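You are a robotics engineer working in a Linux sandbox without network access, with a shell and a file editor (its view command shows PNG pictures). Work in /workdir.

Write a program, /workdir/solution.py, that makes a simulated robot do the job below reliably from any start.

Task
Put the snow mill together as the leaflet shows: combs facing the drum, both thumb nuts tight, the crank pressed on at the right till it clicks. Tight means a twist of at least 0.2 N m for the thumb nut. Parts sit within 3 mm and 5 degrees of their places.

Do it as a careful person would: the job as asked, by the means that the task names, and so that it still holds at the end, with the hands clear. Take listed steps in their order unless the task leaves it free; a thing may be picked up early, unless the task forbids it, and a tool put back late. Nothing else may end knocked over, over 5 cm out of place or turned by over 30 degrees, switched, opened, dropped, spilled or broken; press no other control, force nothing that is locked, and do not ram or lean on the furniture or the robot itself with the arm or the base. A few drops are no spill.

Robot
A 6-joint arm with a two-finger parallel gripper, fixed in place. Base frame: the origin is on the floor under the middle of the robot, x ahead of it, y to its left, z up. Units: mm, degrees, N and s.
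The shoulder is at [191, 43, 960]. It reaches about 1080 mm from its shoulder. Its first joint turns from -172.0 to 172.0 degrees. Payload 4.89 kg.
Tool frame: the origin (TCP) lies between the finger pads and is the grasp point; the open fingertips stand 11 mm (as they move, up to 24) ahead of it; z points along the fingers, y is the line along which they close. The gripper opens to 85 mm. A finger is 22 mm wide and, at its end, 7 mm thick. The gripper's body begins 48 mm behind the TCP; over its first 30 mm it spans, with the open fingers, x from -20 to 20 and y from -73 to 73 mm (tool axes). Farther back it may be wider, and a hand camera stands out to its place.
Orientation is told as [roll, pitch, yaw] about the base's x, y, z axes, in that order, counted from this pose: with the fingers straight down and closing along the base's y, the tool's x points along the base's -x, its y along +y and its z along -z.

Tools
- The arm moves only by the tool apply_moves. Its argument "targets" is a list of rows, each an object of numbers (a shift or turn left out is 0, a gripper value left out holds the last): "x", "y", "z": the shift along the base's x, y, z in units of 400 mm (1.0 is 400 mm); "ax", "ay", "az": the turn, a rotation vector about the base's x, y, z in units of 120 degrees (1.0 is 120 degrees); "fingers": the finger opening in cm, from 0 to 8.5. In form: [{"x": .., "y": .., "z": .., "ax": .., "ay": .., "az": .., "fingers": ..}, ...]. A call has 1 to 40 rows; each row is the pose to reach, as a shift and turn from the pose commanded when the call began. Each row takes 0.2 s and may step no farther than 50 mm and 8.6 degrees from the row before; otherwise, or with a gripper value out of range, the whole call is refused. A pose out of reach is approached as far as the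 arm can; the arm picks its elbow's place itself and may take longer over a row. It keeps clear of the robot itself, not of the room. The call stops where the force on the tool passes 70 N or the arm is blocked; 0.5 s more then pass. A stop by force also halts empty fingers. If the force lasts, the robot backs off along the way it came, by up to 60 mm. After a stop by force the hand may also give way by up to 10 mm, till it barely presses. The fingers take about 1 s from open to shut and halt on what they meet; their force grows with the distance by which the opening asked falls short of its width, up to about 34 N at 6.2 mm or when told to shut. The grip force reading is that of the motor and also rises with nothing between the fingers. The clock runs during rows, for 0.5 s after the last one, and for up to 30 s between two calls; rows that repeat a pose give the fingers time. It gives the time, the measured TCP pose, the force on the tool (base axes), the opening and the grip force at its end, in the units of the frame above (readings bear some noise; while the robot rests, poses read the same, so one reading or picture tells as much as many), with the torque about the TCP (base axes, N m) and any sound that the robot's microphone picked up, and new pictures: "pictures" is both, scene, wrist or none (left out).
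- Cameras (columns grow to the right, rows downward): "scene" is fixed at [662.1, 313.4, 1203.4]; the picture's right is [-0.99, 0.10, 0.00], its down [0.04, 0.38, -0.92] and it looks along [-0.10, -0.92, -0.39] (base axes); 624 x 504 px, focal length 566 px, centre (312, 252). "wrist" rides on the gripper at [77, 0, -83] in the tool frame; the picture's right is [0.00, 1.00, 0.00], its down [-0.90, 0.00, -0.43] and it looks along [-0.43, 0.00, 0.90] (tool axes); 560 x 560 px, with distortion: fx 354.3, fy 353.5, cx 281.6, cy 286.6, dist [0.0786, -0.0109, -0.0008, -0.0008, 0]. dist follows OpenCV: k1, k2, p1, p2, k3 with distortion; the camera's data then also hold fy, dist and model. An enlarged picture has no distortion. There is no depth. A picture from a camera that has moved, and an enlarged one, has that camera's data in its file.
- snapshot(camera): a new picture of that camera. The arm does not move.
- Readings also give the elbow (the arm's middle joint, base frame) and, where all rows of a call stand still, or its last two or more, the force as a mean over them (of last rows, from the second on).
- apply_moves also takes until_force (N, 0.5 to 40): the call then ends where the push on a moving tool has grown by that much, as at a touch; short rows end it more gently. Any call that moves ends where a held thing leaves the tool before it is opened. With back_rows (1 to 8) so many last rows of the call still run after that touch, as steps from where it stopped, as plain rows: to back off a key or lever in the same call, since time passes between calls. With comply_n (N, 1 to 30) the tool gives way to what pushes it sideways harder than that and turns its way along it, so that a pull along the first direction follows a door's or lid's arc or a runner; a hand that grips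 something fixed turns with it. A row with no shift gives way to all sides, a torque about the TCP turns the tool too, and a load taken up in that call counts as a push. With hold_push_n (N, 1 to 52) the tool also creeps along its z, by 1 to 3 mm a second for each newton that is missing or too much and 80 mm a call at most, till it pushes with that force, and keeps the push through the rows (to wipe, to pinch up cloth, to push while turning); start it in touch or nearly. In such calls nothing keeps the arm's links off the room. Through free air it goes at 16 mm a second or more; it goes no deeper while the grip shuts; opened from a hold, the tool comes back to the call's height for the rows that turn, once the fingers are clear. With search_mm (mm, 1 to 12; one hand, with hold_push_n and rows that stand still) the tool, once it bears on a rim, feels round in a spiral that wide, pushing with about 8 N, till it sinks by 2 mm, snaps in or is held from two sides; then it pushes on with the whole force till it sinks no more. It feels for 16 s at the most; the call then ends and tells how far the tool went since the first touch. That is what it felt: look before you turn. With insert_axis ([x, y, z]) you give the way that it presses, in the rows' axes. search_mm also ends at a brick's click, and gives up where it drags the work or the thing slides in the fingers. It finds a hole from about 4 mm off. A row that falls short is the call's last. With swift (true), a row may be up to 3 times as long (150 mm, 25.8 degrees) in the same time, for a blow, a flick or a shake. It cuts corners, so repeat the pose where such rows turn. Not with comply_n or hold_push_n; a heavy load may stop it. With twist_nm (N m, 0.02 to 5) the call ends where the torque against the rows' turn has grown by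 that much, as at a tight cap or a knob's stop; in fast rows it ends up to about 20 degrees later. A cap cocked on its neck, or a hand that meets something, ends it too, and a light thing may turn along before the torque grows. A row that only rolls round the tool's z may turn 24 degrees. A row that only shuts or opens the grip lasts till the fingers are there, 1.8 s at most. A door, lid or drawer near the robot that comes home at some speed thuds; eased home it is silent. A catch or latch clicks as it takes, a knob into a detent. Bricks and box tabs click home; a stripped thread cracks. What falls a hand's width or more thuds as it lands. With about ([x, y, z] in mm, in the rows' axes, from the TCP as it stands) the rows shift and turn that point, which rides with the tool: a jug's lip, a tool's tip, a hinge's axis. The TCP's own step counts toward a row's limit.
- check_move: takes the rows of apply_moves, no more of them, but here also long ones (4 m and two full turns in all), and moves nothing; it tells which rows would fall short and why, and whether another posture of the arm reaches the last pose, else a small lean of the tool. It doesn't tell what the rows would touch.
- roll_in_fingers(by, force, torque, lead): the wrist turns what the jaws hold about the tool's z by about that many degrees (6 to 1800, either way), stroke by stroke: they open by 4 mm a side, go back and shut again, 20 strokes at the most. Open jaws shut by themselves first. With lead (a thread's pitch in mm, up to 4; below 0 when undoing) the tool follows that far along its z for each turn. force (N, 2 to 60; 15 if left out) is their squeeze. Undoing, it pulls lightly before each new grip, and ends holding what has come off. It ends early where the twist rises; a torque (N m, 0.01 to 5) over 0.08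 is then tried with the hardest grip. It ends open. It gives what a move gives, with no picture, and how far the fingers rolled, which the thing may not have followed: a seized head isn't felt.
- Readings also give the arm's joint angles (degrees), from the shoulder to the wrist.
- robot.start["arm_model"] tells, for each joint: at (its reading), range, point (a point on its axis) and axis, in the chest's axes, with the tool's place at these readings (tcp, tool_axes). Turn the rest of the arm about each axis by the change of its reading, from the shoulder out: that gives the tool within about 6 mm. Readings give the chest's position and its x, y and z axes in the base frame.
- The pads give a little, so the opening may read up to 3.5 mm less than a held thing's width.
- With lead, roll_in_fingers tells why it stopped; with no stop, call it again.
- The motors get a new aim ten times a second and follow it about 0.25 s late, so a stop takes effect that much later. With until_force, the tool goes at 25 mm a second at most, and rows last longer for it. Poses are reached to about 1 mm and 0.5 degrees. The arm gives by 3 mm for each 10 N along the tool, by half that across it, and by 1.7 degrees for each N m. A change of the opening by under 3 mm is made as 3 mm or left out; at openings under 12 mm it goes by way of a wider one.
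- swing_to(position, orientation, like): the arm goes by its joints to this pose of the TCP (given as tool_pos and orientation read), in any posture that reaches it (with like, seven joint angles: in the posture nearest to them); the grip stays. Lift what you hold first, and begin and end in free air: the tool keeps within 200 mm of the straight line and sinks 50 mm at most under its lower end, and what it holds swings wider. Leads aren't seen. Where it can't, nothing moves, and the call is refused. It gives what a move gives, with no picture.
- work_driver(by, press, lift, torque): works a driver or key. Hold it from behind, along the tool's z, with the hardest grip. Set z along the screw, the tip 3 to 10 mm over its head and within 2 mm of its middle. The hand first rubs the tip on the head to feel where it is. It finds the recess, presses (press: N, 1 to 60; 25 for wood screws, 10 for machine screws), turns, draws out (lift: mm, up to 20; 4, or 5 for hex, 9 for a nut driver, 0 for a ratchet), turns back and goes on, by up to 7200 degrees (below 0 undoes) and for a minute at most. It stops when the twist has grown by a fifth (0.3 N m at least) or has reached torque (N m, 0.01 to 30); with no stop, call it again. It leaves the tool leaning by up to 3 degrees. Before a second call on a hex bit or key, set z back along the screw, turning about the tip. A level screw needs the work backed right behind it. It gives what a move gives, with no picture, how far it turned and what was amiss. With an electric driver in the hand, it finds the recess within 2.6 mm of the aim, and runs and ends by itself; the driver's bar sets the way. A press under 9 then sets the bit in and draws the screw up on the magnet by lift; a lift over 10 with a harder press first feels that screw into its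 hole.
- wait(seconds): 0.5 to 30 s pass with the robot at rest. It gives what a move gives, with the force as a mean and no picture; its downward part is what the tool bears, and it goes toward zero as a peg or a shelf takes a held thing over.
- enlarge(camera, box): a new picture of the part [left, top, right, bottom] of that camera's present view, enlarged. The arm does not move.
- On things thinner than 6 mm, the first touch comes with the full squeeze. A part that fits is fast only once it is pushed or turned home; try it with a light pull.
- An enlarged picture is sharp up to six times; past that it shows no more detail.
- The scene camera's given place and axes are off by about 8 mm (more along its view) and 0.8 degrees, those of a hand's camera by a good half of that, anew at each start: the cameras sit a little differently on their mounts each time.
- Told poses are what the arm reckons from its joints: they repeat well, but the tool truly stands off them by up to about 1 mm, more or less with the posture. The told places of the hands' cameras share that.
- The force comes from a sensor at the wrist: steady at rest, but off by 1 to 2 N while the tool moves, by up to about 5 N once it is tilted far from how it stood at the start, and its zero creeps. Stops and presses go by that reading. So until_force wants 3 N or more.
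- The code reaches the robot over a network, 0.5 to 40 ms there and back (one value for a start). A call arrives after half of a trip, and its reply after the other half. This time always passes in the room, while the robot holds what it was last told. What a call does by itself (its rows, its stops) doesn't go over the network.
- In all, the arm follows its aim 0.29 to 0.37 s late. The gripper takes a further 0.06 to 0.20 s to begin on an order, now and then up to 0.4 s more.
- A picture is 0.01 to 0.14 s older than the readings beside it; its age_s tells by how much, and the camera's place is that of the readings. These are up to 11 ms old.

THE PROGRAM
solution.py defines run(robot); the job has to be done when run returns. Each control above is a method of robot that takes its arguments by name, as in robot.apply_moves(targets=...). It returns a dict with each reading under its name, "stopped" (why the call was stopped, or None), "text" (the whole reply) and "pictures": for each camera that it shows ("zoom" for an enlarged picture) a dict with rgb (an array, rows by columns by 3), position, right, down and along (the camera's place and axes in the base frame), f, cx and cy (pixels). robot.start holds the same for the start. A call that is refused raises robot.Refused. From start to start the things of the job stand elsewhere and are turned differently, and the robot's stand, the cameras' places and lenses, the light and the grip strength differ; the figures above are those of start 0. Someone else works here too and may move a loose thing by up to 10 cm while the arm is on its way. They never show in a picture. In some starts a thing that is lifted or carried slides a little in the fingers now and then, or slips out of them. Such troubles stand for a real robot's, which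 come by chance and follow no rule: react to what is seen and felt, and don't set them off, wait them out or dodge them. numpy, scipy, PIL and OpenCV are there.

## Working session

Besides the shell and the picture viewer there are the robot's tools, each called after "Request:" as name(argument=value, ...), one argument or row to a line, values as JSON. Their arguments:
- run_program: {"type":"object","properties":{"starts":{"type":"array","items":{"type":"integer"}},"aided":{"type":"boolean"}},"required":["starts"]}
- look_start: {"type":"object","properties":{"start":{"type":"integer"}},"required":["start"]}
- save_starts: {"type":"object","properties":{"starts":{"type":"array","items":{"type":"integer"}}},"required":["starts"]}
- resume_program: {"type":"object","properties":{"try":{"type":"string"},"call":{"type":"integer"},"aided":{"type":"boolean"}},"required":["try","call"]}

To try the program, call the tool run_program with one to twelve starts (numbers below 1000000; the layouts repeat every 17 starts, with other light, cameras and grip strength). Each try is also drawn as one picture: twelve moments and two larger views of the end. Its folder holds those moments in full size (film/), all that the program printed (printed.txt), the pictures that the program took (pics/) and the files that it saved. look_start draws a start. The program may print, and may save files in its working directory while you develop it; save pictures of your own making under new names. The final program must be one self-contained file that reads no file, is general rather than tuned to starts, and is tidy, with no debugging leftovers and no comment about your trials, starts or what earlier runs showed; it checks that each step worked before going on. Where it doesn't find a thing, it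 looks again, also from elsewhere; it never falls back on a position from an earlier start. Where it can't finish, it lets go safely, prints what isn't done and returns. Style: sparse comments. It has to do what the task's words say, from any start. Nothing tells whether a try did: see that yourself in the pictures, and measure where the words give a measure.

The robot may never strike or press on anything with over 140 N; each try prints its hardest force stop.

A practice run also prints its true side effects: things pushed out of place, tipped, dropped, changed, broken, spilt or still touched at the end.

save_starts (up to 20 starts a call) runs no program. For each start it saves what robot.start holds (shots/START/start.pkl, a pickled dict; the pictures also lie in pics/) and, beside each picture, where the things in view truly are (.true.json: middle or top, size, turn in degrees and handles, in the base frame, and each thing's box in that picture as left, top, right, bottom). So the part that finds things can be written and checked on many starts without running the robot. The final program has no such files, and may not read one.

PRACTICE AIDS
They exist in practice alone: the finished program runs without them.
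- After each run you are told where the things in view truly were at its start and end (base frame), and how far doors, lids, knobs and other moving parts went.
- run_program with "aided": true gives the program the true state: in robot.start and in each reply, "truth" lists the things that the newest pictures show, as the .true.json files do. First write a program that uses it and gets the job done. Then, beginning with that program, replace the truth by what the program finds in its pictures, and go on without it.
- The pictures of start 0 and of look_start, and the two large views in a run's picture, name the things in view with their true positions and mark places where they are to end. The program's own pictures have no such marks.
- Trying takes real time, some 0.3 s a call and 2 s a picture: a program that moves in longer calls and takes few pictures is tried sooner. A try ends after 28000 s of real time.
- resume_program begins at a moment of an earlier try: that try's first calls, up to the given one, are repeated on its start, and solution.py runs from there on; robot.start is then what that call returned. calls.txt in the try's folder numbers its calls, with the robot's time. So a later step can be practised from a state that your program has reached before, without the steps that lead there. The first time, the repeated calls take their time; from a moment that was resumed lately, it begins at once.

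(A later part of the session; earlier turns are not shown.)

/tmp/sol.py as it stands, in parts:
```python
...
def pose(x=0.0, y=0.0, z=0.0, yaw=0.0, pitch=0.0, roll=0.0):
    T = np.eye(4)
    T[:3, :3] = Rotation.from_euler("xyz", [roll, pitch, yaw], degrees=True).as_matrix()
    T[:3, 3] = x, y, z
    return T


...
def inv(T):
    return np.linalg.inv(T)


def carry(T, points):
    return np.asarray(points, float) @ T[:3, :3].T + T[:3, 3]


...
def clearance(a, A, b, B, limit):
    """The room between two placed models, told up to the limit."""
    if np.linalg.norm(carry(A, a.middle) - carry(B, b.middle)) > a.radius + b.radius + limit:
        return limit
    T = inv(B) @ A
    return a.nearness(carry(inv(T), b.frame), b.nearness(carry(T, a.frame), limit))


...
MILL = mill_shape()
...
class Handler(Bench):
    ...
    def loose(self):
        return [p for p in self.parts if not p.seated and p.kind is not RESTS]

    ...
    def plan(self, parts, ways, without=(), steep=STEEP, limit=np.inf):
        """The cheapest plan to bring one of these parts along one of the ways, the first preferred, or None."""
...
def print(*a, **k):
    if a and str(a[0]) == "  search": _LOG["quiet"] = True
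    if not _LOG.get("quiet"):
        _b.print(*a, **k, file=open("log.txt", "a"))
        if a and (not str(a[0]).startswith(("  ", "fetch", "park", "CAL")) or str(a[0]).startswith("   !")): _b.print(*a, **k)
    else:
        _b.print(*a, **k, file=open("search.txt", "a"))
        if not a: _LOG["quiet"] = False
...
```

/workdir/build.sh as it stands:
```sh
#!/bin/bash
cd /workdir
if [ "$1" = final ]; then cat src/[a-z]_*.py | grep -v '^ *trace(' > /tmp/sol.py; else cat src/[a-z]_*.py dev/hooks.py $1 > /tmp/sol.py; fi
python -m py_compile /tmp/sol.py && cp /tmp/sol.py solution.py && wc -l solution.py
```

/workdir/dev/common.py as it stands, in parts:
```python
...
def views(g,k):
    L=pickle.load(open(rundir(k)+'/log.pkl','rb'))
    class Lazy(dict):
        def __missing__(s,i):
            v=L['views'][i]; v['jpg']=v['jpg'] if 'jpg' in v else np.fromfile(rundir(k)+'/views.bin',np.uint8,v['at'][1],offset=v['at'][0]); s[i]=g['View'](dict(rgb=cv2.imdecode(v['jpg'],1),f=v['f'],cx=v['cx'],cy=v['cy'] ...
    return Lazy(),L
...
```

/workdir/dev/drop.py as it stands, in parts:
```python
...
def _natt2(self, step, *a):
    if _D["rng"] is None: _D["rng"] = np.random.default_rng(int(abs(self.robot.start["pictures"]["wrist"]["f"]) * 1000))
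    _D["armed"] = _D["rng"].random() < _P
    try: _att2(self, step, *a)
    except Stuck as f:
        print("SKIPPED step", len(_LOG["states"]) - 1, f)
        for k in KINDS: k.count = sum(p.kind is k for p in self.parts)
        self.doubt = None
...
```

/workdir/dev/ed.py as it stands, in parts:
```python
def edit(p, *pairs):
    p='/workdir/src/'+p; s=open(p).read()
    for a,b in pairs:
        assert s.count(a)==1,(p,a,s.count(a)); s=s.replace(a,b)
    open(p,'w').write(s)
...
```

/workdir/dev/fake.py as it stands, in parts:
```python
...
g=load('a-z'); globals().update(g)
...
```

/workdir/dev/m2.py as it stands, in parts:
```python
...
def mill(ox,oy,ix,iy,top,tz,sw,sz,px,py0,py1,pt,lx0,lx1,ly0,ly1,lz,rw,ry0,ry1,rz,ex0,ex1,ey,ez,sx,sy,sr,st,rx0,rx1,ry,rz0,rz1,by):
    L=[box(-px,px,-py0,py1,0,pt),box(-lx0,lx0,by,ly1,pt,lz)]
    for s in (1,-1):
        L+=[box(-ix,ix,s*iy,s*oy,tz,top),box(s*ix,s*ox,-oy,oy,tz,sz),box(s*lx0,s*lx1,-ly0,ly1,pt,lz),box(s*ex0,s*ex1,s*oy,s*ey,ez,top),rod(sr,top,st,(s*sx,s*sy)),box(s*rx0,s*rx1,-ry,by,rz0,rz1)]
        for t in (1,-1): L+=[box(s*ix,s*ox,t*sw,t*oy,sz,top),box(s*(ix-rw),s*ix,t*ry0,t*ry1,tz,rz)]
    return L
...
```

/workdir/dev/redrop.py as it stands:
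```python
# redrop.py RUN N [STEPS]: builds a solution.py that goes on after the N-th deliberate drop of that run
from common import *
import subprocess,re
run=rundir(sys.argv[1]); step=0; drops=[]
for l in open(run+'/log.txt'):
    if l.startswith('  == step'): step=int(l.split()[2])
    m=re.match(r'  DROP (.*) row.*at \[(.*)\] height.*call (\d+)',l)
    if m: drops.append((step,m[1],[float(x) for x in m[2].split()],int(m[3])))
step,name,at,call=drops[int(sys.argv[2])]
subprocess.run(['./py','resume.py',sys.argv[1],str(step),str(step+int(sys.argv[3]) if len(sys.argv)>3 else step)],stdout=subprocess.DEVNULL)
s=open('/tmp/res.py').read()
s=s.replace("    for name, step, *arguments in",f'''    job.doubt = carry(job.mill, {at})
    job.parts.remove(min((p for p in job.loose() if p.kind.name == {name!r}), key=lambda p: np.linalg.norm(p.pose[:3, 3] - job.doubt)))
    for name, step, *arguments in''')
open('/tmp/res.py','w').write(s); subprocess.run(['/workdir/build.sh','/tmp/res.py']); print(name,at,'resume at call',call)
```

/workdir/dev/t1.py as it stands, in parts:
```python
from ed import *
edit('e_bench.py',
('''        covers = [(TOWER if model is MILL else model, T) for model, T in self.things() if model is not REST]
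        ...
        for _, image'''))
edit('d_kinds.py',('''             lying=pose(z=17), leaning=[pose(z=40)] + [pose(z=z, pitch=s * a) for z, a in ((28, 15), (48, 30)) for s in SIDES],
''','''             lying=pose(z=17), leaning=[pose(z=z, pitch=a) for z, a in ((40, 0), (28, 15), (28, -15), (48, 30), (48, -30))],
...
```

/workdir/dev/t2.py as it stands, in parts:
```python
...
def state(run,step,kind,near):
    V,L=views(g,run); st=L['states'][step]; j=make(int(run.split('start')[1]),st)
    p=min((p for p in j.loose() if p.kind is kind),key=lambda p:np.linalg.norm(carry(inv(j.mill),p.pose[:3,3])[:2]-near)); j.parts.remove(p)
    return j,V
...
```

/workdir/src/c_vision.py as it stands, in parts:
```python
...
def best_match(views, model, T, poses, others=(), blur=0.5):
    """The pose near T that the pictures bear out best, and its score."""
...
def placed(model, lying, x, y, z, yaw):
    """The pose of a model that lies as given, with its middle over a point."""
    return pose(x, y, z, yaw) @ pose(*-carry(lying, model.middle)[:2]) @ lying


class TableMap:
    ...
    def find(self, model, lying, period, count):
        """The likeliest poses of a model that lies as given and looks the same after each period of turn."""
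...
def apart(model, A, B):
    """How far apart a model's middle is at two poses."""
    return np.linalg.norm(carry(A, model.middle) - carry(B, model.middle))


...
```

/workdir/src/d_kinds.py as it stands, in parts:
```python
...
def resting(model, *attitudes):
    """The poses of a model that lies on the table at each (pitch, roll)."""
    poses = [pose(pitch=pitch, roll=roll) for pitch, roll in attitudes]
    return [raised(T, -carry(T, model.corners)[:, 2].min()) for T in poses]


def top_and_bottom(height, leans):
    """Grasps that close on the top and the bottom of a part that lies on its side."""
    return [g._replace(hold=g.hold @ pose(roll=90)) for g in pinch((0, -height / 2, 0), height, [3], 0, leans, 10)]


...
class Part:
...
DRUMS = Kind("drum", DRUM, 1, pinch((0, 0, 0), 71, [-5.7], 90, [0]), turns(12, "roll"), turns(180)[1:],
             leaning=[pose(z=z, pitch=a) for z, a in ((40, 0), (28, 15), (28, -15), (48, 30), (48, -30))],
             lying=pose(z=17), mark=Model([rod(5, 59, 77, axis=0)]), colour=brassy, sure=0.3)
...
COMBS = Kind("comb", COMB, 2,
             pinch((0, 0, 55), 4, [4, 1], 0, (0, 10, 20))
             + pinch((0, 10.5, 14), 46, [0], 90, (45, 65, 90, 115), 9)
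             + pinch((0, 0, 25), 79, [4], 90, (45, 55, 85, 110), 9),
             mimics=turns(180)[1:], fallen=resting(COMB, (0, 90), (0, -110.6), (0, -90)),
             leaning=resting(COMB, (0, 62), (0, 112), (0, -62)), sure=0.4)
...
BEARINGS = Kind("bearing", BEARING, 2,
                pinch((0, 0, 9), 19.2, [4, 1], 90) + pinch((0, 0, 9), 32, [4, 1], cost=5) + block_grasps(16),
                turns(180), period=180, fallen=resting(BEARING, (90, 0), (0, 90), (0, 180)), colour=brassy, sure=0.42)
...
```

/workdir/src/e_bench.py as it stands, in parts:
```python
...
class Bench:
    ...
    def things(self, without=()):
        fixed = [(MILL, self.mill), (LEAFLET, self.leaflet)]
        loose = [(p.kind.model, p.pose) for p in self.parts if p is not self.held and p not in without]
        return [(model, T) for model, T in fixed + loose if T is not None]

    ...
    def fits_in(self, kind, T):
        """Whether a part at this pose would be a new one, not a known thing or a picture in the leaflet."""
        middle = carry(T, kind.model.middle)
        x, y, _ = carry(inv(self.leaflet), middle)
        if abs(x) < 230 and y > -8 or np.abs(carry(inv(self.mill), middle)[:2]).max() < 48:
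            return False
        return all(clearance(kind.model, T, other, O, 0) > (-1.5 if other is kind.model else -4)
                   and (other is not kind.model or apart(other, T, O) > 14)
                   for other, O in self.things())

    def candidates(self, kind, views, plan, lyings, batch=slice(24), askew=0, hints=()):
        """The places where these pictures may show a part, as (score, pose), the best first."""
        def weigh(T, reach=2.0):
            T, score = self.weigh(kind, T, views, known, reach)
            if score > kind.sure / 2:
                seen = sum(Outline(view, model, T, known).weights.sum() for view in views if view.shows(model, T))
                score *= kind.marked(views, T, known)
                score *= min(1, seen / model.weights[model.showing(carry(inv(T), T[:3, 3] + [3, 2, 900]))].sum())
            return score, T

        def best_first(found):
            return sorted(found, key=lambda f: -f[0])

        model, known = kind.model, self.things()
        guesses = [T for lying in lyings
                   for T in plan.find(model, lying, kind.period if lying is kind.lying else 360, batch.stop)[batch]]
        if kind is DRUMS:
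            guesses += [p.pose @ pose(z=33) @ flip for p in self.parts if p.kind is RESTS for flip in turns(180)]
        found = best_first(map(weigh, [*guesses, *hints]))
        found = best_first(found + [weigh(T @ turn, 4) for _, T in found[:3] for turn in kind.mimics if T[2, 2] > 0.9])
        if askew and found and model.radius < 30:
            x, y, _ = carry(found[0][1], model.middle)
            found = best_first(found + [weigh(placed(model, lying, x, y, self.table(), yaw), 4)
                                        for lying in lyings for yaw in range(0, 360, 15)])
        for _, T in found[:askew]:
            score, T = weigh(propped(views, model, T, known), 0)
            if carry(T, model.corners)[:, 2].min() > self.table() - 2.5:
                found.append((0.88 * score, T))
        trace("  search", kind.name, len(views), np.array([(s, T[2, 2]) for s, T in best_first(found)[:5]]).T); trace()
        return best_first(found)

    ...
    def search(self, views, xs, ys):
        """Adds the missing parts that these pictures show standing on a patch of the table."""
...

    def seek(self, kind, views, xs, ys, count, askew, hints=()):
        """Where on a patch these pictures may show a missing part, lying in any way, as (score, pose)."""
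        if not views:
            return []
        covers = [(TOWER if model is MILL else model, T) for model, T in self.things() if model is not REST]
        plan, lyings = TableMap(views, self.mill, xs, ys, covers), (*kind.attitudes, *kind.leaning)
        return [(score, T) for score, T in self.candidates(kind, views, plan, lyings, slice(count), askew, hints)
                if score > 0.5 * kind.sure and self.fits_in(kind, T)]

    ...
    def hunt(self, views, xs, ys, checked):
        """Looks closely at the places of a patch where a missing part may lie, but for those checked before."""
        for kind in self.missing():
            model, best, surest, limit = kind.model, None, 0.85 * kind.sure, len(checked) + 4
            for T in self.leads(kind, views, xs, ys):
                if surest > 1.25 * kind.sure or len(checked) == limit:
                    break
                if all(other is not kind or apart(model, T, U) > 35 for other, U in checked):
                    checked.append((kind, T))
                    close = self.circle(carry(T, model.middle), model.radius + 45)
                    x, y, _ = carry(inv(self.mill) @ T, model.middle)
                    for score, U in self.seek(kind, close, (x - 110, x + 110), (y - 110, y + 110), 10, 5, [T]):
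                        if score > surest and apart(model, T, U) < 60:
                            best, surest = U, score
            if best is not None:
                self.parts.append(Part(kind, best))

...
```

```bash
cd /workdir/dev; cp -r ../src /tmp/src_1230; cat > e1.py <<'E'
from ed import *
edit('e_bench.py',
("""        return all(clearance(kind.model, T, other, O, 0) > (-1.5 if other is kind.model else -4)
""","""        return all(clearance(kind.model, T, other, O, 0) > (-1.5 if other in (kind.model, MILL) else -4)
"""),
("""    def candidates(self, kind, views, plan, lyings, batch=slice(24), askew=0, hints=()):
        \"\"\"The places where these pictures may show a part, as (score, pose), the best first.\"\"\"
""","""    def candidates(self, kind, views, plan, lyings, batch, askew=0, near=None):
        \"\"\"The places where these pictures may show a part, as (score, pose), the best first.
        So many of them are also tried askew; close to the pose near, any attitude is.\"\"\"
"""),
("""        model, known = kind.model, self.things()
        guesses = [T for lying in lyings
""","""        def close(poses):
            return [T for T in poses if near is None or apart(model, T, near) < 60]

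        model, known, tumbled = kind.model, self.things(), []
        guesses = [T for lying in lyings
"""),
("""        found = best_first(map(weigh, [*guesses, *hints]))
""","""        if near is not None:
            guesses.append(near)
            tumbled = close(T for lying in all_round(model) for T in plan.find(model, lying, 360, 3))
            tumbled.sort(key=lambda T: -best_match(views, model, T, T[None], known, 0.8)[1])
        found = best_first(map(weigh, close(guesses)))
"""),
("""        for _, T in found[:askew]:
""","""        for T in [T for _, T in found[:askew]] + tumbled[:askew]:
"""),
("""    def seek(self, kind, views, xs, ys, count, askew, hints=()):
""","""    def seek(self, kind, views, xs, ys, count, askew, near=None):
"""),
("slice(count), askew, hints)","slice(count), askew, near)"),
("""                    for score, U in self.seek(kind, close, (x - 110, x + 110), (y - 110, y + 110), 10, 5, [T]):
                        if score > surest and apart(model, T, U) < 60:
                            best, surest = U, score
""","""                    for score, U in self.seek(kind, close, (x - 110, x + 110), (y - 110, y + 110), 10, 5, T):
                        if score > surest:
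                            best, surest = U, score
"""))
edit('d_kinds.py',("""def top_and_bottom(""",'''def all_round(model):
    """Poses of a model that touches the table, at attitudes close enough for a search."""
    step = np.clip(640 / model.radius, 12, 22)
    return resting(model, *((pitch, roll) for pitch in np.arange(-84, 85, step)
                            for roll in np.arange(0, 360, step / np.cos(np.radians(pitch)))))


def top_and_bottom('''))
E
./py e1.py; cat > t3.py <<'E'
from t2 import *
g['trace']=lambda *a:None
def close(j,kind,vs,xy):
    t=time.time(); near=j.mill@placed(kind.model,kind.lying,*xy,0,0)
    F=j.seek(kind,vs,(xy[0]-110,xy[0]+110),(xy[1]-110,xy[1]+110),10,5,near)
    print(kind.name,xy,round(time.time()-t),'s')
    for s,T in F[:4]: print('  ',round(s,2),carry(inv(j.mill)@T,kind.model.middle).round(),T[2,:3].round(2))
    return F
if __name__=='__main__':
    j,_=state('036_start210',0,COMBS,(20,-170)); V,L=views(g,'037_start210')
    b=min((p for p in j.loose() if p.kind is BEARINGS),key=lambda p:np.linalg.norm(carry(inv(j.mill),p.pose[:3,3])[:2]-(61,-230))); j.parts.remove(b)
    for ids,xy in (((2,3,4,5),(78,-241)),((6,7,8,9),(59,-180))):
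        F=close(j,COMBS,[V[i] for i in ids],xy)
    j.parts.append(Part(COMBS,F[0][1]))
    close(j,BEARINGS,[V[i] for i in (2,3,4,5)],(78,-241))
    j,V=state('036_start204',6,DRUMS,(200,-220))
    close(j,DRUMS,[V[i] for i in range(77,81)],(184,-227))
E
./py t3.py
```

```text
comb (78, -241) 16 s
   0.58 [  61. -202.   37.] [-0.31 -0.35  0.88]
   0.58 [  61. -202.   37.] [-0.31 -0.35  0.88]
   0.31 [  62. -238.   47.] [-0.92 -0.37 -0.15]
comb (59, -180) 16 s
   0.57 [  61. -202.   38.] [-0.31 -0.35  0.88]
   0.57 [  61. -202.   38.] [-0.31 -0.35  0.88]
   0.27 [  66. -205.   39.] [-0.41 -0.44  0.8 ]
bearing (78, -241) 10 s
   0.57 [  67. -233.    8.] [ 0. -0.  1.]
   0.56 [  67. -233.    9.] [ 0. -0.  1.]
   0.56 [  67. -233.    9.] [-0.  0.  1.]
   0.55 [  67. -233.    8.] [-0.  0.  1.]
drum (184, -227) 29 s
   0.36 [ 184. -227.   48.] [0.64 0.37 0.67]
   0.35 [ 183. -227.   48.] [ 0.63 -0.11  0.77]
   0.32 [ 184. -227.   48.] [ 0.64  0.64 -0.42]
   0.32 [ 184. -227.   48.] [ 0.64 -0.72  0.27]
```

```bash
cd /workdir/dev; ./py redrop.py 036_start210 0
```

```text
2106 solution.py
comb [74.0, -221.0, 72.0] resume at call 93
```

Request:
resume_program(
  try="036_start210",
  call=93,
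)

```text
start 210: the program ran to its end; ended at 347 s after 104 calls; force stops 0; side effects: none; picture: runs/038_start210/film.png
truly, at the start (base frame, mm): snow screen middle [689.0, -215.0, 751.0], turned 110.0 degrees; snow drawer middle [846.0, -313.0, 766.0], turned 24.0 degrees; brass bearing middle [380.0, -316.0, 748.0], turned -39.0 degrees; bearing keeper middle [510.0, -537.0, 750.0], turned -17.0 degrees; steel comb middle [539.0, -163.0, 770.0], turned 145.0 degrees; brass bearing middle [668.0, -573.0, 748.0], turned 174.0 degrees; bearing keeper middle [779.0, -417.0, 750.0], turned -51.0 degrees; steel comb middle [475.0, -312.0, 770.0], turned -53.0 degrees; toothed drum middle [269.0, -449.0, 773.0], turned 126.0 degrees; mill hopper middle [450.0, -673.0, 765.0], turned 26.0 degrees; hopper lid middle [323.0, -529.0, 756.0], turned -134.0 degrees; thumb nut middle [550.0, -264.0, 749.0], turned -41.0 degrees; thumb nut middle [456.0, -392.0, 749.0], turned 49.0 degrees; mill crank middle [409.0, -452.0, 751.0], turned -129.0 degrees; drum rest middle [276.0, -443.0, 757.0], turned -144.0 degrees
truly, at the end (base frame, mm): snow screen middle [689.0, -215.0, 751.0], turned 110.0 degrees; snow drawer middle [584.0, -427.0, 772.0], turned -135.0 degrees; brass bearing middle [379.0, -318.0, 748.0], turned -38.0 degrees; bearing keeper middle [510.0, -537.0, 750.0], turned -17.0 degrees; steel comb middle [539.0, -163.0, 770.0], turned 145.0 degrees; bearing keeper middle [779.0, -417.0, 750.0], turned -51.0 degrees; steel comb middle [404.0, -335.0, 777.0], turned -45.0 degrees; toothed drum middle [269.0, -449.0, 773.0], turned 126.0 degrees; mill hopper middle [450.0, -673.0, 765.0], turned 26.0 degrees; hopper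 lid middle [323.0, -529.0, 756.0], turned -134.0 degrees; thumb nut middle [550.0, -264.0, 749.0], turned -41.0 degrees; thumb nut middle [456.0, -392.0, 749.0], turned 49.0 degrees; mill crank middle [409.0, -452.0, 751.0], turned -129.0 degrees; drum rest middle [276.0, -443.0, 757.0], turned -144.0 degrees
cpu 58
```

```bash
cd /workdir/dev; cat ../runs/038_start210/log.txt | head -40; ./py redrop.py 036_start210 0 5
```

```text
  == step 0 call 0 view 0
  review lid 0.94 [ 0.24  0.74 -0.12  0.   -0.    0.11]
  review drum rest 0.71 [ 0.4  -0.17 -0.04  0.   -0.   -0.  ]
  review crank 0.67 [-1.03  0.05 -0.04 -0.03  0.01 -0.77]
  review thumb nut 0.88 [-0.48  0.35 -0.09  0.   -0.   -3.91]
  review bearing 0.08 [ 0.46 -2.19  0.    0.    0.    0.  ]
  clumps [array([  77., -242.,    0.]), array([  60., -180.,    0.])]
  clumps [array([  88., -236.,    0.])]
fetch drawer 1.4 0 28
  locate drawer 0.87 [ 0.14  0.19  0.48 -0.01  0.   -0.1 ]
  grip drawer 12.0 12 [ 0.  -0.3  0.4]
  regard [0.47 1.03 0.92] [ 0.14 -0.01 -0.23  0.15  0.   -0.17] [-0.11 -0.16 -0.9 ]
  regard [0.47 1.01 0.9 ] [ 0.03  0.01 -0.18  0.12 -0.16  0.02] [-0.64 -0.25 -0.42]
  mill [-0.  0.  0. -0.  0.  0.] 0.0
  slid 0 0 0.2
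  push 35 0.15021611508706767 [-1.1  2.   0.1]
cpu 58
2106 solution.py
comb [74.0, -221.0, 72.0] resume at call 93
```

Request:
resume_program(
  try="036_start210",
  call=93,
)

```text
start 210: the program ran to its end; ended at 754 s after 369 calls; force stops 0; side effects: none; picture: runs/039_start210/film.png
truly, at the start (base frame, mm): snow screen middle [689.0, -215.0, 751.0], turned 110.0 degrees; snow drawer middle [846.0, -313.0, 766.0], turned 24.0 degrees; brass bearing middle [380.0, -316.0, 748.0], turned -39.0 degrees; bearing keeper middle [510.0, -537.0, 750.0], turned -17.0 degrees; steel comb middle [539.0, -163.0, 770.0], turned 145.0 degrees; brass bearing middle [668.0, -573.0, 748.0], turned 174.0 degrees; bearing keeper middle [779.0, -417.0, 750.0], turned -51.0 degrees; steel comb middle [475.0, -312.0, 770.0], turned -53.0 degrees; toothed drum middle [269.0, -449.0, 773.0], turned 126.0 degrees; mill hopper middle [450.0, -673.0, 765.0], turned 26.0 degrees; hopper lid middle [323.0, -529.0, 756.0], turned -134.0 degrees; thumb nut middle [550.0, -264.0, 749.0], turned -41.0 degrees; thumb nut middle [456.0, -392.0, 749.0], turned 49.0 degrees; mill crank middle [409.0, -452.0, 751.0], turned -129.0 degrees; drum rest middle [276.0, -443.0, 757.0], turned -144.0 degrees
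truly, at the end (base frame, mm): snow screen middle [582.0, -426.0, 817.0], turned -135.0 degrees; snow drawer middle [583.0, -428.0, 772.0], turned -135.0 degrees; brass bearing middle [623.0, -402.0, 832.0], turned 45.0 degrees; bearing keeper middle [510.0, -537.0, 750.0], turned -17.0 degrees; steel comb middle [606.0, -452.0, 848.0], turned 45.0 degrees; brass bearing middle [558.0, -467.0, 832.0], turned -135.0 degrees; bearing keeper middle [779.0, -417.0, 750.0], turned -51.0 degrees; steel comb middle [574.0, -418.0, 848.0], turned -135.0 degrees; toothed drum middle [269.0, -449.0, 773.0], turned 126.0 degrees; mill hopper middle [450.0, -673.0, 765.0], turned 26.0 degrees; hopper lid middle [323.0, -529.0, 756.0], turned -134.0 degrees; thumb nut middle [550.0, -264.0, 749.0], turned -41.0 degrees; thumb nut middle [456.0, -392.0, 749.0], turned 49.0 degrees; mill crank middle [409.0, -452.0, 751.0], turned -129.0 degrees; leaflet middle [805.0, -650.0, 873.0], turned -135.0 degrees; drum rest middle [276.0, -443.0, 757.0], turned -144.0 degrees
truly, parts that move: light switch rocker turns from -7 (shut) to 7 (open) degrees: 7 at the start, 7 to 7 on the way, 7 at the end
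   ! the bearing was missed by the fingers (call 167, view 23)
cpu 90
```

```bash
cd /workdir/dev; sed -n 24,70p ../runs/039_start210/log.txt; ./py redrop.py 036_start204 3
```

```text
  slid 0 0 1.2
  push 15 -0.07777303781758044 [-1.   0.9  0.3]
  == step 2 call 149 view 22
fetch bearing 0.1 0 35.2
  locate bearing 0.55 [-0.16  0.22  0.25 -0.    0.    0.22]
  grip bearing 8.0 19.2 [-0.3 -0.2  0.2]
   ! the bearing was missed by the fingers (call 167, view 23)
  review keeper 0.62 [-0.2   0.22 -0.16  0.   -0.   -0.16]
  review keeper 0.68 [ 0.01  0.48  0.07 -0.    0.    0.11]
  clumps [array([-33., 126.,   0.])]
fetch bearing 2.1 0 27.2
  locate bearing 0.56 [-0.2  -0.35  0.09 -0.   -0.    0.02]
  grip bearing 19.2 19.2 [-0.7 -0.1  0.3]
  regard [0.36 0.69 0.6 ] [-0.14  0.   -0.26  0.07  0.28 -0.16] [-0.05 -0.1   0.1 ]
  mill [-0.27 -0.01  0.13 -0.01  0.02 -0.02] 0.74
  lower [0. 0.] [ 0.34 -0.48  0.27 -0.02  0.07  0.16]
  confirm bearing [ 0.14 -0.44  0.1   0.22 -0.16  0.15] 0.91 0.53
  == step 3 call 231 view 33
park comb [-132.  -20.    0.    0.    0.   90.] 4.9 28 [ 0.  0. 18.] 4
  locate comb 0.56 [-0.28 -0.1  -0.23  0.04  0.03 -0.06]
  grip comb 4.0 4 [ 0.  -0.1  0.7]
  regard [0.34 0.68 0.59] [-0.15  0.05 -0.18  0.2  -0.14 -0.04] [ 0.16  0.66 -1.02]
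fetch bearing 0.2 0 35.2
  locate bearing 0.56 [ 0.05  0.    0.16  0.   -0.    0.15]
  grip bearing 19.2 19.2 [ 0.5 -0.2  0.1]
  regard [0.36 0.67 0.61] [ 0.   -0.02 -0.3  -0.09  0.27 -0.07] [-0.34  0.2  -0.2 ]
  mill [ 0.1   0.35  0.32 -0.02  0.01 -0.01] 0.78
  lower [0. 0.] [-0.02 -0.07 -0.33  0.02 -0.06 -0.23]
  confirm bearing [ 0.07  0.13  0.73 -0.11 -0.12 -0.15] 0.95 0.47
  == step 4 call 296 view 39
fetch comb 0.3 0 20
  locate comb 0.64 [-0.52 -0.1  -0.02 -0.    0.    0.43]
  grip comb 4.0 4 [-0.5  0.5 -0.4]
  regard [0.34 0.68 0.6 ] [-0.02  0.2   0.2   0.17 -0.38 -0.1 ] [ 0.3   0.54 -0.87]
  mill [ 0.27 -0.12 -0.07 -0.01 -0.02  0.12] 0.81
  lower [0. 0.] [-0.3  -0.09  0.16 -0.1  -0.24 -0.04]
  confirm comb [ 0.07 -0.21  1.13 -0.77  0.02  0.23] 0.8 0.63
  == step 5 call 329 view 43
fetch comb 0.3 0 20
  locate comb 0.72 [-0.15 -0.34  0.05 -0.01 -0.   -0.4 ]
  grip comb 4.0 4 [-0.2 -0.4  0. ]
  regard [0.34 0.66 0.6 ] [ 0.02 -0.03 -0.07 -0.06 -0.3  -0.09] [ 0.1  -0.06 -1.04]
  mill [-0.19  0.09  0.1   0.03  0.03 -0.07] 0.83
  lower [0. 0.] [-0.11 -0.27 41.84  0.09  0.08 -0.15]
  lower [-0.55  0.  ] [-0.23 -0.02 -0.46 -0.01 -0.22 -0.05]
  confirm comb [-0.29  0.27 -0.3  -0.33 -0.1   0.31] 0.83 0.5
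cpu 90
2106 solution.py
drum [165.0, -232.0, 66.0] resume at call 578
```

Request:
resume_program(
  try="036_start204",
  call=578,
)

```text
start 204: the program ran to its end; ended at 1185 s after 114 calls; force stops 0; side effects: none; picture: runs/040_start204/film.png
truly, at the start (base frame, mm): snow screen middle [646.0, -267.0, 751.0], turned -97.0 degrees; snow drawer middle [756.0, -569.0, 766.0], turned -155.0 degrees; brass bearing middle [670.0, -425.0, 748.0], turned -57.0 degrees; bearing keeper middle [739.0, -391.0, 750.0], turned 155.0 degrees; steel comb middle [457.0, -439.0, 770.0], turned 162.0 degrees; brass bearing middle [676.0, -683.0, 748.0], turned 47.0 degrees; bearing keeper middle [837.0, -455.0, 750.0], turned 129.0 degrees; steel comb middle [359.0, -514.0, 770.0], turned 154.0 degrees; toothed drum middle [255.0, -593.0, 773.0], turned 123.0 degrees; mill hopper middle [502.0, -763.0, 765.0], turned -126.0 degrees; hopper lid middle [327.0, -705.0, 756.0], turned -121.0 degrees; thumb nut middle [569.0, -450.0, 749.0], turned -160.0 degrees; thumb nut middle [446.0, -519.0, 749.0], turned 1.0 degrees; mill crank middle [422.0, -620.0, 751.0], turned -125.0 degrees; speed knob middle [884.0, 0.0, 750.0], turned 45.0 degrees
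truly, at the end (base frame, mm): snow screen middle [582.0, -567.0, 817.0], turned -135.0 degrees; snow drawer middle [584.0, -569.0, 772.0], turned -135.0 degrees; brass bearing middle [558.0, -609.0, 832.0], turned -135.0 degrees; bearing keeper middle [739.0, -391.0, 750.0], turned 155.0 degrees; steel comb middle [574.0, -560.0, 848.0], turned -135.0 degrees; brass bearing middle [623.0, -543.0, 832.0], turned 45.0 degrees; bearing keeper middle [837.0, -455.0, 750.0], turned 129.0 degrees; steel comb middle [606.0, -593.0, 848.0], turned 45.0 degrees; toothed drum middle [584.0, -583.0, 840.0], turned 135.0 degrees; mill hopper middle [502.0, -763.0, 765.0], turned -126.0 degrees; hopper lid middle [327.0, -705.0, 756.0], turned -121.0 degrees; thumb nut middle [569.0, -450.0, 749.0], turned -160.0 degrees; thumb nut middle [364.0, -577.0, 749.0], turned -7.0 degrees; mill crank middle [422.0, -620.0, 751.0], turned -125.0 degrees; leaflet middle [805.0, -782.0, 873.0], turned -136.0 degrees; drum rest middle [259.0, -586.0, 757.0], turned -147.0 degrees
cpu 110
```

```bash
cd /workdir; sed -i 's/np.random.default_rng(int(abs(self.robot.start\["pictures"\]\["wrist"\]\["f"\]) \* 1000))/np.random.default_rng(int(self.robot.start["pictures"]["scene"]["rgb"].sum()))/' dev/drop.py; grep -n default_rng dev/drop.py; cd dev; sed -n 60,100p fake.py; cd ..; ./build.sh dev/drop.py
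```

```text
45:    if _D["rng"] is None: _D["rng"] = np.random.default_rng(int(self.robot.start["pictures"]["scene"]["rgb"].sum()))
    with contextlib.redirect_stdout(out):
        try:
            for name,step,*args in list(j.steps())[first:]: j.started=None; step(*args)
        except Exception as e: ok=False; print('FAIL',name,repr(e),[f.name for f in traceback.extract_tb(e.__traceback__)][1:])
    ls=[l for l in out.getvalue().splitlines() if l[0]!=' ' or ('span' in l and '1' not in l[:9])]
    print(label,round(time.time()-t),'s;','; '.join(l[:200] if 'FAIL' in l else l.split('[')[0].replace('fetch ','')[:22] for l in ls if not(l.startswith('fetch') and float(l.split()[-3])<4)),flush=True)
    return ok
if __name__=='__main__':
    for s in map(int,sys.argv[1:]): trial(stub(make(s)),s)
2150 solution.py
```

Request:
run_program(
  starts=[220,222,224,226,228,230,232,234],
  aided=true,
)

```text
start 220: the program ran to its end; ended at 5509 s after 3388 calls; force stops 0; side effects: none; picture: runs/041_start220/film.png
truly, at the start (base frame, mm): snow screen middle [532.0, -250.0, 751.0], turned -118.0 degrees; snow drawer middle [630.0, -522.0, 766.0], turned -36.0 degrees; brass bearing middle [505.0, -687.0, 748.0], turned 121.0 degrees; bearing keeper middle [630.0, -393.0, 750.0], turned -174.0 degrees; steel comb middle [431.0, -384.0, 770.0], turned -75.0 degrees; brass bearing middle [531.0, -465.0, 748.0], turned -136.0 degrees; bearing keeper middle [734.0, -478.0, 750.0], turned 111.0 degrees; steel comb middle [248.0, -444.0, 770.0], turned 16.0 degrees; toothed drum middle [175.0, -549.0, 773.0], turned 137.0 degrees; mill hopper middle [337.0, -799.0, 765.0], turned 90.0 degrees; hopper lid middle [170.0, -696.0, 756.0],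 turned -97.0 degrees; thumb nut middle [312.0, -476.0, 749.0], turned -47.0 degrees; thumb nut middle [334.0, -531.0, 749.0], turned 15.0 degrees; mill crank middle [262.0, -609.0, 751.0], turned -116.0 degrees
truly, at the end (base frame, mm): snow screen middle [441.0, -567.0, 817.0], turned -135.0 degrees; snow drawer middle [442.0, -569.0, 772.0], turned -135.0 degrees; bearing keeper middle [481.0, -543.0, 850.0], turned 45.0 degrees; steel comb middle [519.0, -486.0, 770.0], turned -64.0 degrees; toothed drum middle [441.0, -582.0, 841.0], turned -48.0 degrees; mill hopper middle [449.0, -576.0, 885.0], turned -135.0 degrees; hopper lid middle [449.0, -576.0, 918.0], turned -45.0 degrees; thumb nut middle [421.0, -494.0, 873.0], turned -69.0 degrees; thumb nut middle [477.0, -658.0, 873.0], turned 15.0 degrees; mill crank middle [416.0, -675.0, 751.0], turned -75.0 degrees; leaflet middle [738.0, -682.0, 873.0], turned -133.0 degrees; drum rest middle [181.0, -542.0, 757.0], turned -133.0 degrees
truly, parts that move: light switch rocker turns from -7 (shut) to 7 (open) degrees: 7 at the start, 7 to 7 on the way, 7 at the end
SKIPPED step 3 the bearing is not found
SKIPPED step 5 the comb does not go in
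SKIPPED step 6 the drum is not found
SKIPPED step 7 the keeper does not go in
SKIPPED step 12 no way to bring the crank to the mill
cpu 1102

start 222: the program ran to its end; ended at 1947 s after 1134 calls; force stops 0; side effects: none; picture: runs/041_start222/film.png
truly, at the start (base frame, mm): snow screen middle [354.0, -430.0, 751.0], turned 109.0 degrees; snow drawer middle [492.0, -709.0, 766.0], turned 38.0 degrees; brass bearing middle [490.0, -468.0, 748.0], turned 45.0 degrees; bearing keeper middle [564.0, -632.0, 750.0], turned -43.0 degrees; steel comb middle [239.0, -531.0, 770.0], turned -124.0 degrees; brass bearing middle [256.0, -703.0, 748.0], turned -77.0 degrees; bearing keeper middle [588.0, -495.0, 750.0], turned 91.0 degrees; steel comb middle [154.0, -601.0, 770.0], turned -131.0 degrees; toothed drum middle [27.0, -672.0, 773.0], turned 128.0 degrees; mill hopper middle [269.0, -848.0, 765.0], turned -50.0 degrees; hopper lid middle [84.0, -767.0, 756.0], turned 151.0 degrees; thumb nut middle [454.0, -577.0, 749.0], turned -179.0 degrees; thumb nut middle [419.0, -517.0, 749.0], turned 113.0 degrees; mill crank middle [166.0, -684.0, 751.0], turned -137.0 degrees; drum rest middle [34.0, -666.0, 757.0], turned -142.0 degrees
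truly, at the end (base frame, mm): snow screen middle [370.0, -638.0, 817.0], turned -135.0 degrees; snow drawer middle [371.0, -640.0, 772.0], turned -135.0 degrees; bearing keeper middle [411.0, -614.0, 850.0], turned 45.0 degrees; brass bearing middle [411.0, -614.0, 832.0], turned -135.0 degrees; toothed drum middle [372.0, -653.0, 840.0], turned 135.0 degrees; mill hopper middle [378.0, -647.0, 885.0], turned 45.0 degrees; hopper lid middle [378.0, -647.0, 918.0], turned 135.0 degrees; thumb nut middle [350.0, -565.0, 873.0], turned 79.0 degrees; thumb nut middle [407.0, -729.0, 873.0], turned 75.0 degrees; mill crank middle [315.0, -713.0, 808.0], turned -44.0 degrees; leaflet middle [593.0, -862.0, 873.0], turned -135.0 degrees
cpu 211

start 224: the program ran to its end; ended at 2427 s after 1369 calls; force stops 0; side effects: sm screen on the floor; picture: runs/041_start224/film.png
truly, at the start (base frame, mm): snow screen middle [586.0, -295.0, 751.0], turned -153.0 degrees; snow drawer middle [655.0, -488.0, 766.0], turned -76.0 degrees; brass bearing middle [779.0, -539.0, 748.0], turned -148.0 degrees; bearing keeper middle [515.0, -365.0, 750.0], turned 54.0 degrees; steel comb middle [380.0, -428.0, 770.0], turned -122.0 degrees; brass bearing middle [466.0, -307.0, 748.0], turned -112.0 degrees; bearing keeper middle [644.0, -646.0, 750.0], turned -159.0 degrees; steel comb middle [302.0, -491.0, 770.0], turned -179.0 degrees; toothed drum middle [200.0, -570.0, 773.0], turned 133.0 degrees; mill hopper middle [419.0, -773.0, 765.0], turned 118.0 degrees; hopper lid middle [239.0, -699.0, 756.0], turned -130.0 degrees; thumb nut middle [526.0, -434.0, 749.0], turned 69.0 degrees; thumb nut middle [464.0, -398.0, 749.0], turned 175.0 degrees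; mill crank middle [350.0, -624.0, 751.0], turned -131.0 degrees; drum rest middle [206.0, -563.0, 757.0], turned -137.0 degrees
truly, at the end (base frame, mm): snow drawer middle [512.0, -570.0, 772.0], turned -135.0 degrees; brass bearing middle [553.0, -544.0, 832.0], turned -135.0 degrees; bearing keeper middle [553.0, -544.0, 850.0], turned -135.0 degrees; toothed drum middle [515.0, -581.0, 840.0], turned 135.0 degrees; mill hopper middle [519.0, -576.0, 885.0], turned -135.0 degrees; hopper lid middle [519.0, -576.0, 918.0], turned -135.0 degrees; thumb nut middle [491.0, -494.0, 873.0], turned -116.0 degrees; thumb nut middle [548.0, -658.0, 873.0], turned 166.0 degrees; mill crank middle [458.0, -642.0, 808.0], turned -45.0 degrees; leaflet middle [767.0, -743.0, 873.0], turned -136.0 degrees
truly, parts that move: light switch rocker turns from -7 (shut) to 7 (open) degrees: 7 at the start, 7 to 7 on the way, 7 at the end
SKIPPED step 1 the screen is not found
cpu 470

start 226: the program ran to its end; ended at 2077 s after 1170 calls; force stops 0; side effects: none; picture: runs/041_start226/film.png
truly, at the start (base frame, mm): snow screen middle [611.0, -330.0, 751.0], turned 64.0 degrees; snow drawer middle [622.0, -529.0, 766.0], turned 140.0 degrees; brass bearing middle [501.0, -428.0, 748.0], turned 59.0 degrees; bearing keeper middle [469.0, -372.0, 750.0], turned -132.0 degrees; steel comb middle [345.0, -408.0, 770.0], turned -135.0 degrees; brass bearing middle [397.0, -434.0, 748.0], turned -107.0 degrees; bearing keeper middle [423.0, -270.0, 750.0], turned -89.0 degrees; steel comb middle [268.0, -476.0, 770.0], turned -30.0 degrees; toothed drum middle [157.0, -539.0, 773.0], turned 134.0 degrees; mill hopper middle [353.0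, -775.0, 765.0], turned 18.0 degrees; hopper lid middle [152.0, -728.0, 756.0], turned 131.0 degrees; thumb nut middle [505.0, -515.0, 749.0], turned -34.0 degrees; thumb nut middle [363.0, -500.0, 749.0], turned 67.0 degrees; mill crank middle [251.0, -618.0, 751.0], turned -130.0 degrees; turntable platter middle [750.0, -226.0, 756.0], turned 45.0 degrees; speed knob middle [742.0, 0.0, 750.0], turned 45.0 degrees
truly, at the end (base frame, mm): snow screen middle [441.0, -567.0, 817.0], turned -135.0 degrees; snow drawer middle [442.0, -569.0, 772.0], turned -135.0 degrees; brass bearing middle [482.0, -543.0, 832.0], turned 45.0 degrees; bearing keeper middle [482.0, -543.0, 850.0], turned -135.0 degrees; toothed drum middle [444.0, -582.0, 840.0], turned 135.0 degrees; mill hopper middle [450.0, -576.0, 885.0], turned 45.0 degrees; hopper lid middle [449.0, -576.0, 918.0], turned 135.0 degrees; thumb nut middle [421.0, -494.0, 873.0], turned 7.0 degrees; thumb nut middle [477.0, -658.0, 873.0], turned 14.0 degrees; mill crank middle [386.0, -641.0, 808.0], turned -44.0 degrees; leaflet middle [670.0, -790.0, 873.0], turned -134.0 degrees; drum rest middle [163.0, -532.0, 757.0], turned -136.0 degrees
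cpu 297

start 228: the program ran to its end; ended at 2138 s after 1243 calls; force stops 0; side effects: none; picture: runs/041_start228/film.png
truly, at the start (base frame, mm): snow screen middle [587.0, -332.0, 751.0], turned -30.0 degrees; snow drawer middle [656.0, -588.0, 766.0], turned -57.0 degrees; brass bearing middle [272.0, -581.0, 748.0], turned 6.0 degrees; bearing keeper middle [335.0, -512.0, 750.0], turned 90.0 degrees; steel comb middle [517.0, -466.0, 770.0], turned 150.0 degrees; brass bearing middle [602.0, -488.0, 748.0], turned 129.0 degrees; bearing keeper middle [702.0, -440.0, 750.0], turned 101.0 degrees; steel comb middle [367.0, -559.0, 770.0], turned -132.0 degrees; toothed drum middle [212.0, -676.0, 773.0], turned 143.0 degrees; mill hopper middle [493.0, -832.0, 765.0], turned 149.0 degrees; hopper lid middle [292.0, -807.0, 756.0], turned -118.0 degrees; thumb nut middle [446.0, -498.0, 749.0], turned -117.0 degrees; thumb nut middle [394.0, -609.0, 749.0], turned 23.0 degrees; mill crank middle [345.0, -699.0, 751.0], turned -139.0 degrees
truly, at the end (base frame, mm): snow screen middle [511.0, -638.0, 817.0], turned -135.0 degrees; snow drawer middle [513.0, -640.0, 772.0], turned -135.0 degrees; brass bearing middle [487.0, -680.0, 832.0], turned 45.0 degrees; bearing keeper middle [487.0, -680.0, 850.0], turned 45.0 degrees; toothed drum middle [514.0, -653.0, 840.0], turned 135.0 degrees; mill hopper middle [520.0, -647.0, 885.0], turned 45.0 degrees; hopper lid middle [520.0, -647.0, 918.0], turned -135.0 degrees; thumb nut middle [491.0, -565.0, 873.0], turned 75.0 degrees; thumb nut middle [548.0, -729.0, 873.0], turned 3.0 degrees; mill crank middle [456.0, -713.0, 808.0], turned -44.0 degrees; leaflet middle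 [782.0, -813.0, 873.0], turned -135.0 degrees
cpu 222

start 230: the program ran to its end; ended at 2621 s after 1550 calls; force stops 0; side effects: none; picture: runs/041_start230/film.png
truly, at the start (base frame, mm): snow screen middle [346.0, -304.0, 751.0], turned 2.0 degrees; snow drawer middle [439.0, -409.0, 766.0], turned -36.0 degrees; brass bearing middle [308.0, -426.0, 748.0], turned 70.0 degrees; bearing keeper middle [450.0, -592.0, 750.0], turned 42.0 degrees; steel comb middle [213.0, -377.0, 770.0], turned -161.0 degrees; brass bearing middle [360.0, -462.0, 748.0], turned 6.0 degrees; bearing keeper middle [379.0, -647.0, 750.0], turned 124.0 degrees; steel comb middle [115.0, -471.0, 770.0], turned 118.0 degrees; toothed drum middle [38.0, -555.0, 773.0], turned 134.0 degrees; mill hopper middle [226.0, -788.0, 765.0], turned -131.0 degrees; hopper lid middle [48.0, -713.0, 756.0], turned -117.0 degrees; thumb nut middle [200.0, -503.0, 749.0], turned 50.0 degrees; thumb nut middle [164.0, -648.0, 749.0], turned -126.0 degrees; mill crank middle [114.0, -585.0, 751.0], turned -133.0 degrees; turntable platter middle [608.0, -226.0, 756.0], turned 45.0 degrees
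truly, at the end (base frame, mm): snow screen middle [300.0, -566.0, 817.0], turned -135.0 degrees; snow drawer middle [300.0, -569.0, 772.0], turned -135.0 degrees; brass bearing middle [341.0, -544.0, 832.0], turned 45.0 degrees; bearing keeper middle [341.0, -544.0, 850.0], turned 45.0 degrees; toothed drum middle [302.0, -582.0, 840.0], turned 135.0 degrees; mill hopper middle [307.0, -575.0, 885.0], turned -135.0 degrees; hopper lid middle [308.0, -576.0, 918.0], turned -45.0 degrees; thumb nut middle [279.0, -494.0, 873.0], turned -167.0 degrees; thumb nut middle [336.0, -658.0, 873.0], turned -120.0 degrees; mill crank middle [244.0, -641.0, 808.0], turned -44.0 degrees; leaflet middle [560.0, -699.0, 873.0], turned -139.0 degrees; drum rest middle [44.0, -548.0, 757.0], turned -136.0 degrees
cpu 399

start 232: the program ran to its end; ended at 2839 s after 1630 calls; force stops 0; side effects: none; picture: runs/041_start232/film.png
truly, at the start (base frame, mm): snow screen middle [582.0, -213.0, 751.0], turned 151.0 degrees; snow drawer middle [677.0, -494.0, 766.0], turned -33.0 degrees; brass bearing middle [308.0, -385.0, 748.0], turned -30.0 degrees; bearing keeper middle [391.0, -556.0, 750.0], turned 58.0 degrees; steel comb middle [462.0, -325.0, 770.0], turned -110.0 degrees; brass bearing middle [395.0, -312.0, 748.0], turned 145.0 degrees; bearing keeper middle [623.0, -419.0, 750.0], turned 64.0 degrees; steel comb middle [329.0, -420.0, 770.0], turned -135.0 degrees; toothed drum middle [215.0, -505.0, 773.0], turned 142.0 degrees; mill hopper middle [467.0, -677.0, 765.0], turned -120.0 degrees; hopper lid middle [248.0, -620.0, 756.0], turned -144.0 degrees; thumb nut middle [540.0, -329.0, 749.0], turned -36.0 degrees; thumb nut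 middle [392.0, -431.0, 749.0], turned -117.0 degrees; mill crank middle [332.0, -517.0, 751.0], turned -132.0 degrees; drum rest middle [219.0, -498.0, 757.0], turned -128.0 degrees
truly, at the end (base frame, mm): snow screen middle [511.0, -496.0, 817.0], turned -135.0 degrees; snow drawer middle [512.0, -499.0, 772.0], turned -135.0 degrees; brass bearing middle [552.0, -473.0, 832.0], turned 45.0 degrees; bearing keeper middle [487.0, -539.0, 850.0], turned 45.0 degrees; steel comb middle [503.0, -488.0, 848.0], turned -135.0 degrees; brass bearing middle [487.0, -538.0, 832.0], turned -135.0 degrees; bearing keeper middle [552.0, -473.0, 850.0], turned 45.0 degrees; steel comb middle [536.0, -522.0, 848.0], turned 45.0 degrees; toothed drum middle [514.0, -511.0, 840.0], turned 135.0 degrees; mill hopper middle [390.0, -680.0, 765.0], turned 67.0 degrees; hopper lid middle [519.0, -504.0, 895.0], turned -136.0 degrees; thumb nut middle [491.0, -424.0, 873.0], turned -37.0 degrees; thumb nut middle [548.0, -588.0, 873.0], turned -102.0 degrees; mill crank middle [457.0, -571.0, 808.0], turned -44.0 degrees; leaflet middle [734.0, -719.0, 873.0], turned -134.0 degrees; drum rest middle [220.0, -497.0, 757.0], turned -128.0 degrees
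truly, parts that move: light switch rocker turns from -7 (shut) to 7 (open) degrees: 7 at the start, 7 to 7 on the way, 7 at the end
SKIPPED step 9 no way to bring the hopper to the mill
SKIPPED step 13 the lid is not found
cpu 568

start 234: the program ran to its end; ended at 3252 s after 1757 calls; force stops 0; side effects: none; picture: runs/041_start234/film.png
truly, at the start (base frame, mm): snow screen middle [575.0, -223.0, 751.0], turned -51.0 degrees; snow drawer middle [777.0, -376.0, 766.0], turned -50.0 degrees; brass bearing middle [643.0, -384.0, 748.0], turned 139.0 degrees; bearing keeper middle [543.0, -317.0, 750.0], turned -144.0 degrees; steel comb middle [514.0, -355.0, 770.0], turned 132.0 degrees; brass bearing middle [591.0, -360.0, 748.0], turned -31.0 degrees; bearing keeper middle [385.0, -428.0, 750.0], turned -158.0 degrees; steel comb middle [441.0, -368.0, 770.0], turned 133.0 degrees; toothed drum middle [219.0, -577.0, 773.0], turned 127.0 degrees; mill hopper middle [443.0, -713.0, 765.0], turned 140.0 degrees; hopper lid middle [268.0, -657.0, 756.0], turned -130.0 degrees; thumb nut middle [649.0, -444.0, 749.0], turned -130.0 degrees; thumb nut middle [437.0, -451.0, 749.0], turned -46.0 degrees; mill crank middle [382.0, -579.0, 751.0], turned -117.0 degrees; drum rest middle [226.0, -571.0, 757.0], turned -143.0 degrees
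truly, at the end (base frame, mm): snow screen middle [547.0, -532.0, 817.0], turned -135.0 degrees; snow drawer middle [548.0, -534.0, 772.0], turned -135.0 degrees; brass bearing middle [587.0, -508.0, 832.0], turned -135.0 degrees; bearing keeper middle [522.0, -574.0, 850.0], turned -135.0 degrees; brass bearing middle [522.0, -573.0, 832.0], turned 45.0 degrees; bearing keeper middle [587.0, -508.0, 850.0], turned -134.0 degrees; toothed drum middle [549.0, -547.0, 840.0], turned 135.0 degrees; mill hopper middle [555.0, -540.0, 885.0], turned -135.0 degrees; hopper lid middle [482.0, -671.0, 758.0], turned 66.0 degrees; thumb nut middle [527.0, -459.0, 873.0], turned 151.0 degrees; thumb nut middle [583.0, -623.0, 873.0], turned -63.0 degrees; mill crank middle [435.0, -598.0, 751.0], turned -64.0 degrees; drum rest middle [225.0, -571.0, 757.0], turned -143.0 degrees
truly, parts that move: light switch rocker turns from -7 (shut) to 7 (open) degrees: 7 at the start, 7 to 7 on the way, 7 at the end
SKIPPED step 12 no way to bring the crank to the mill
SKIPPED step 13 the lid is not found
cpu 814
```

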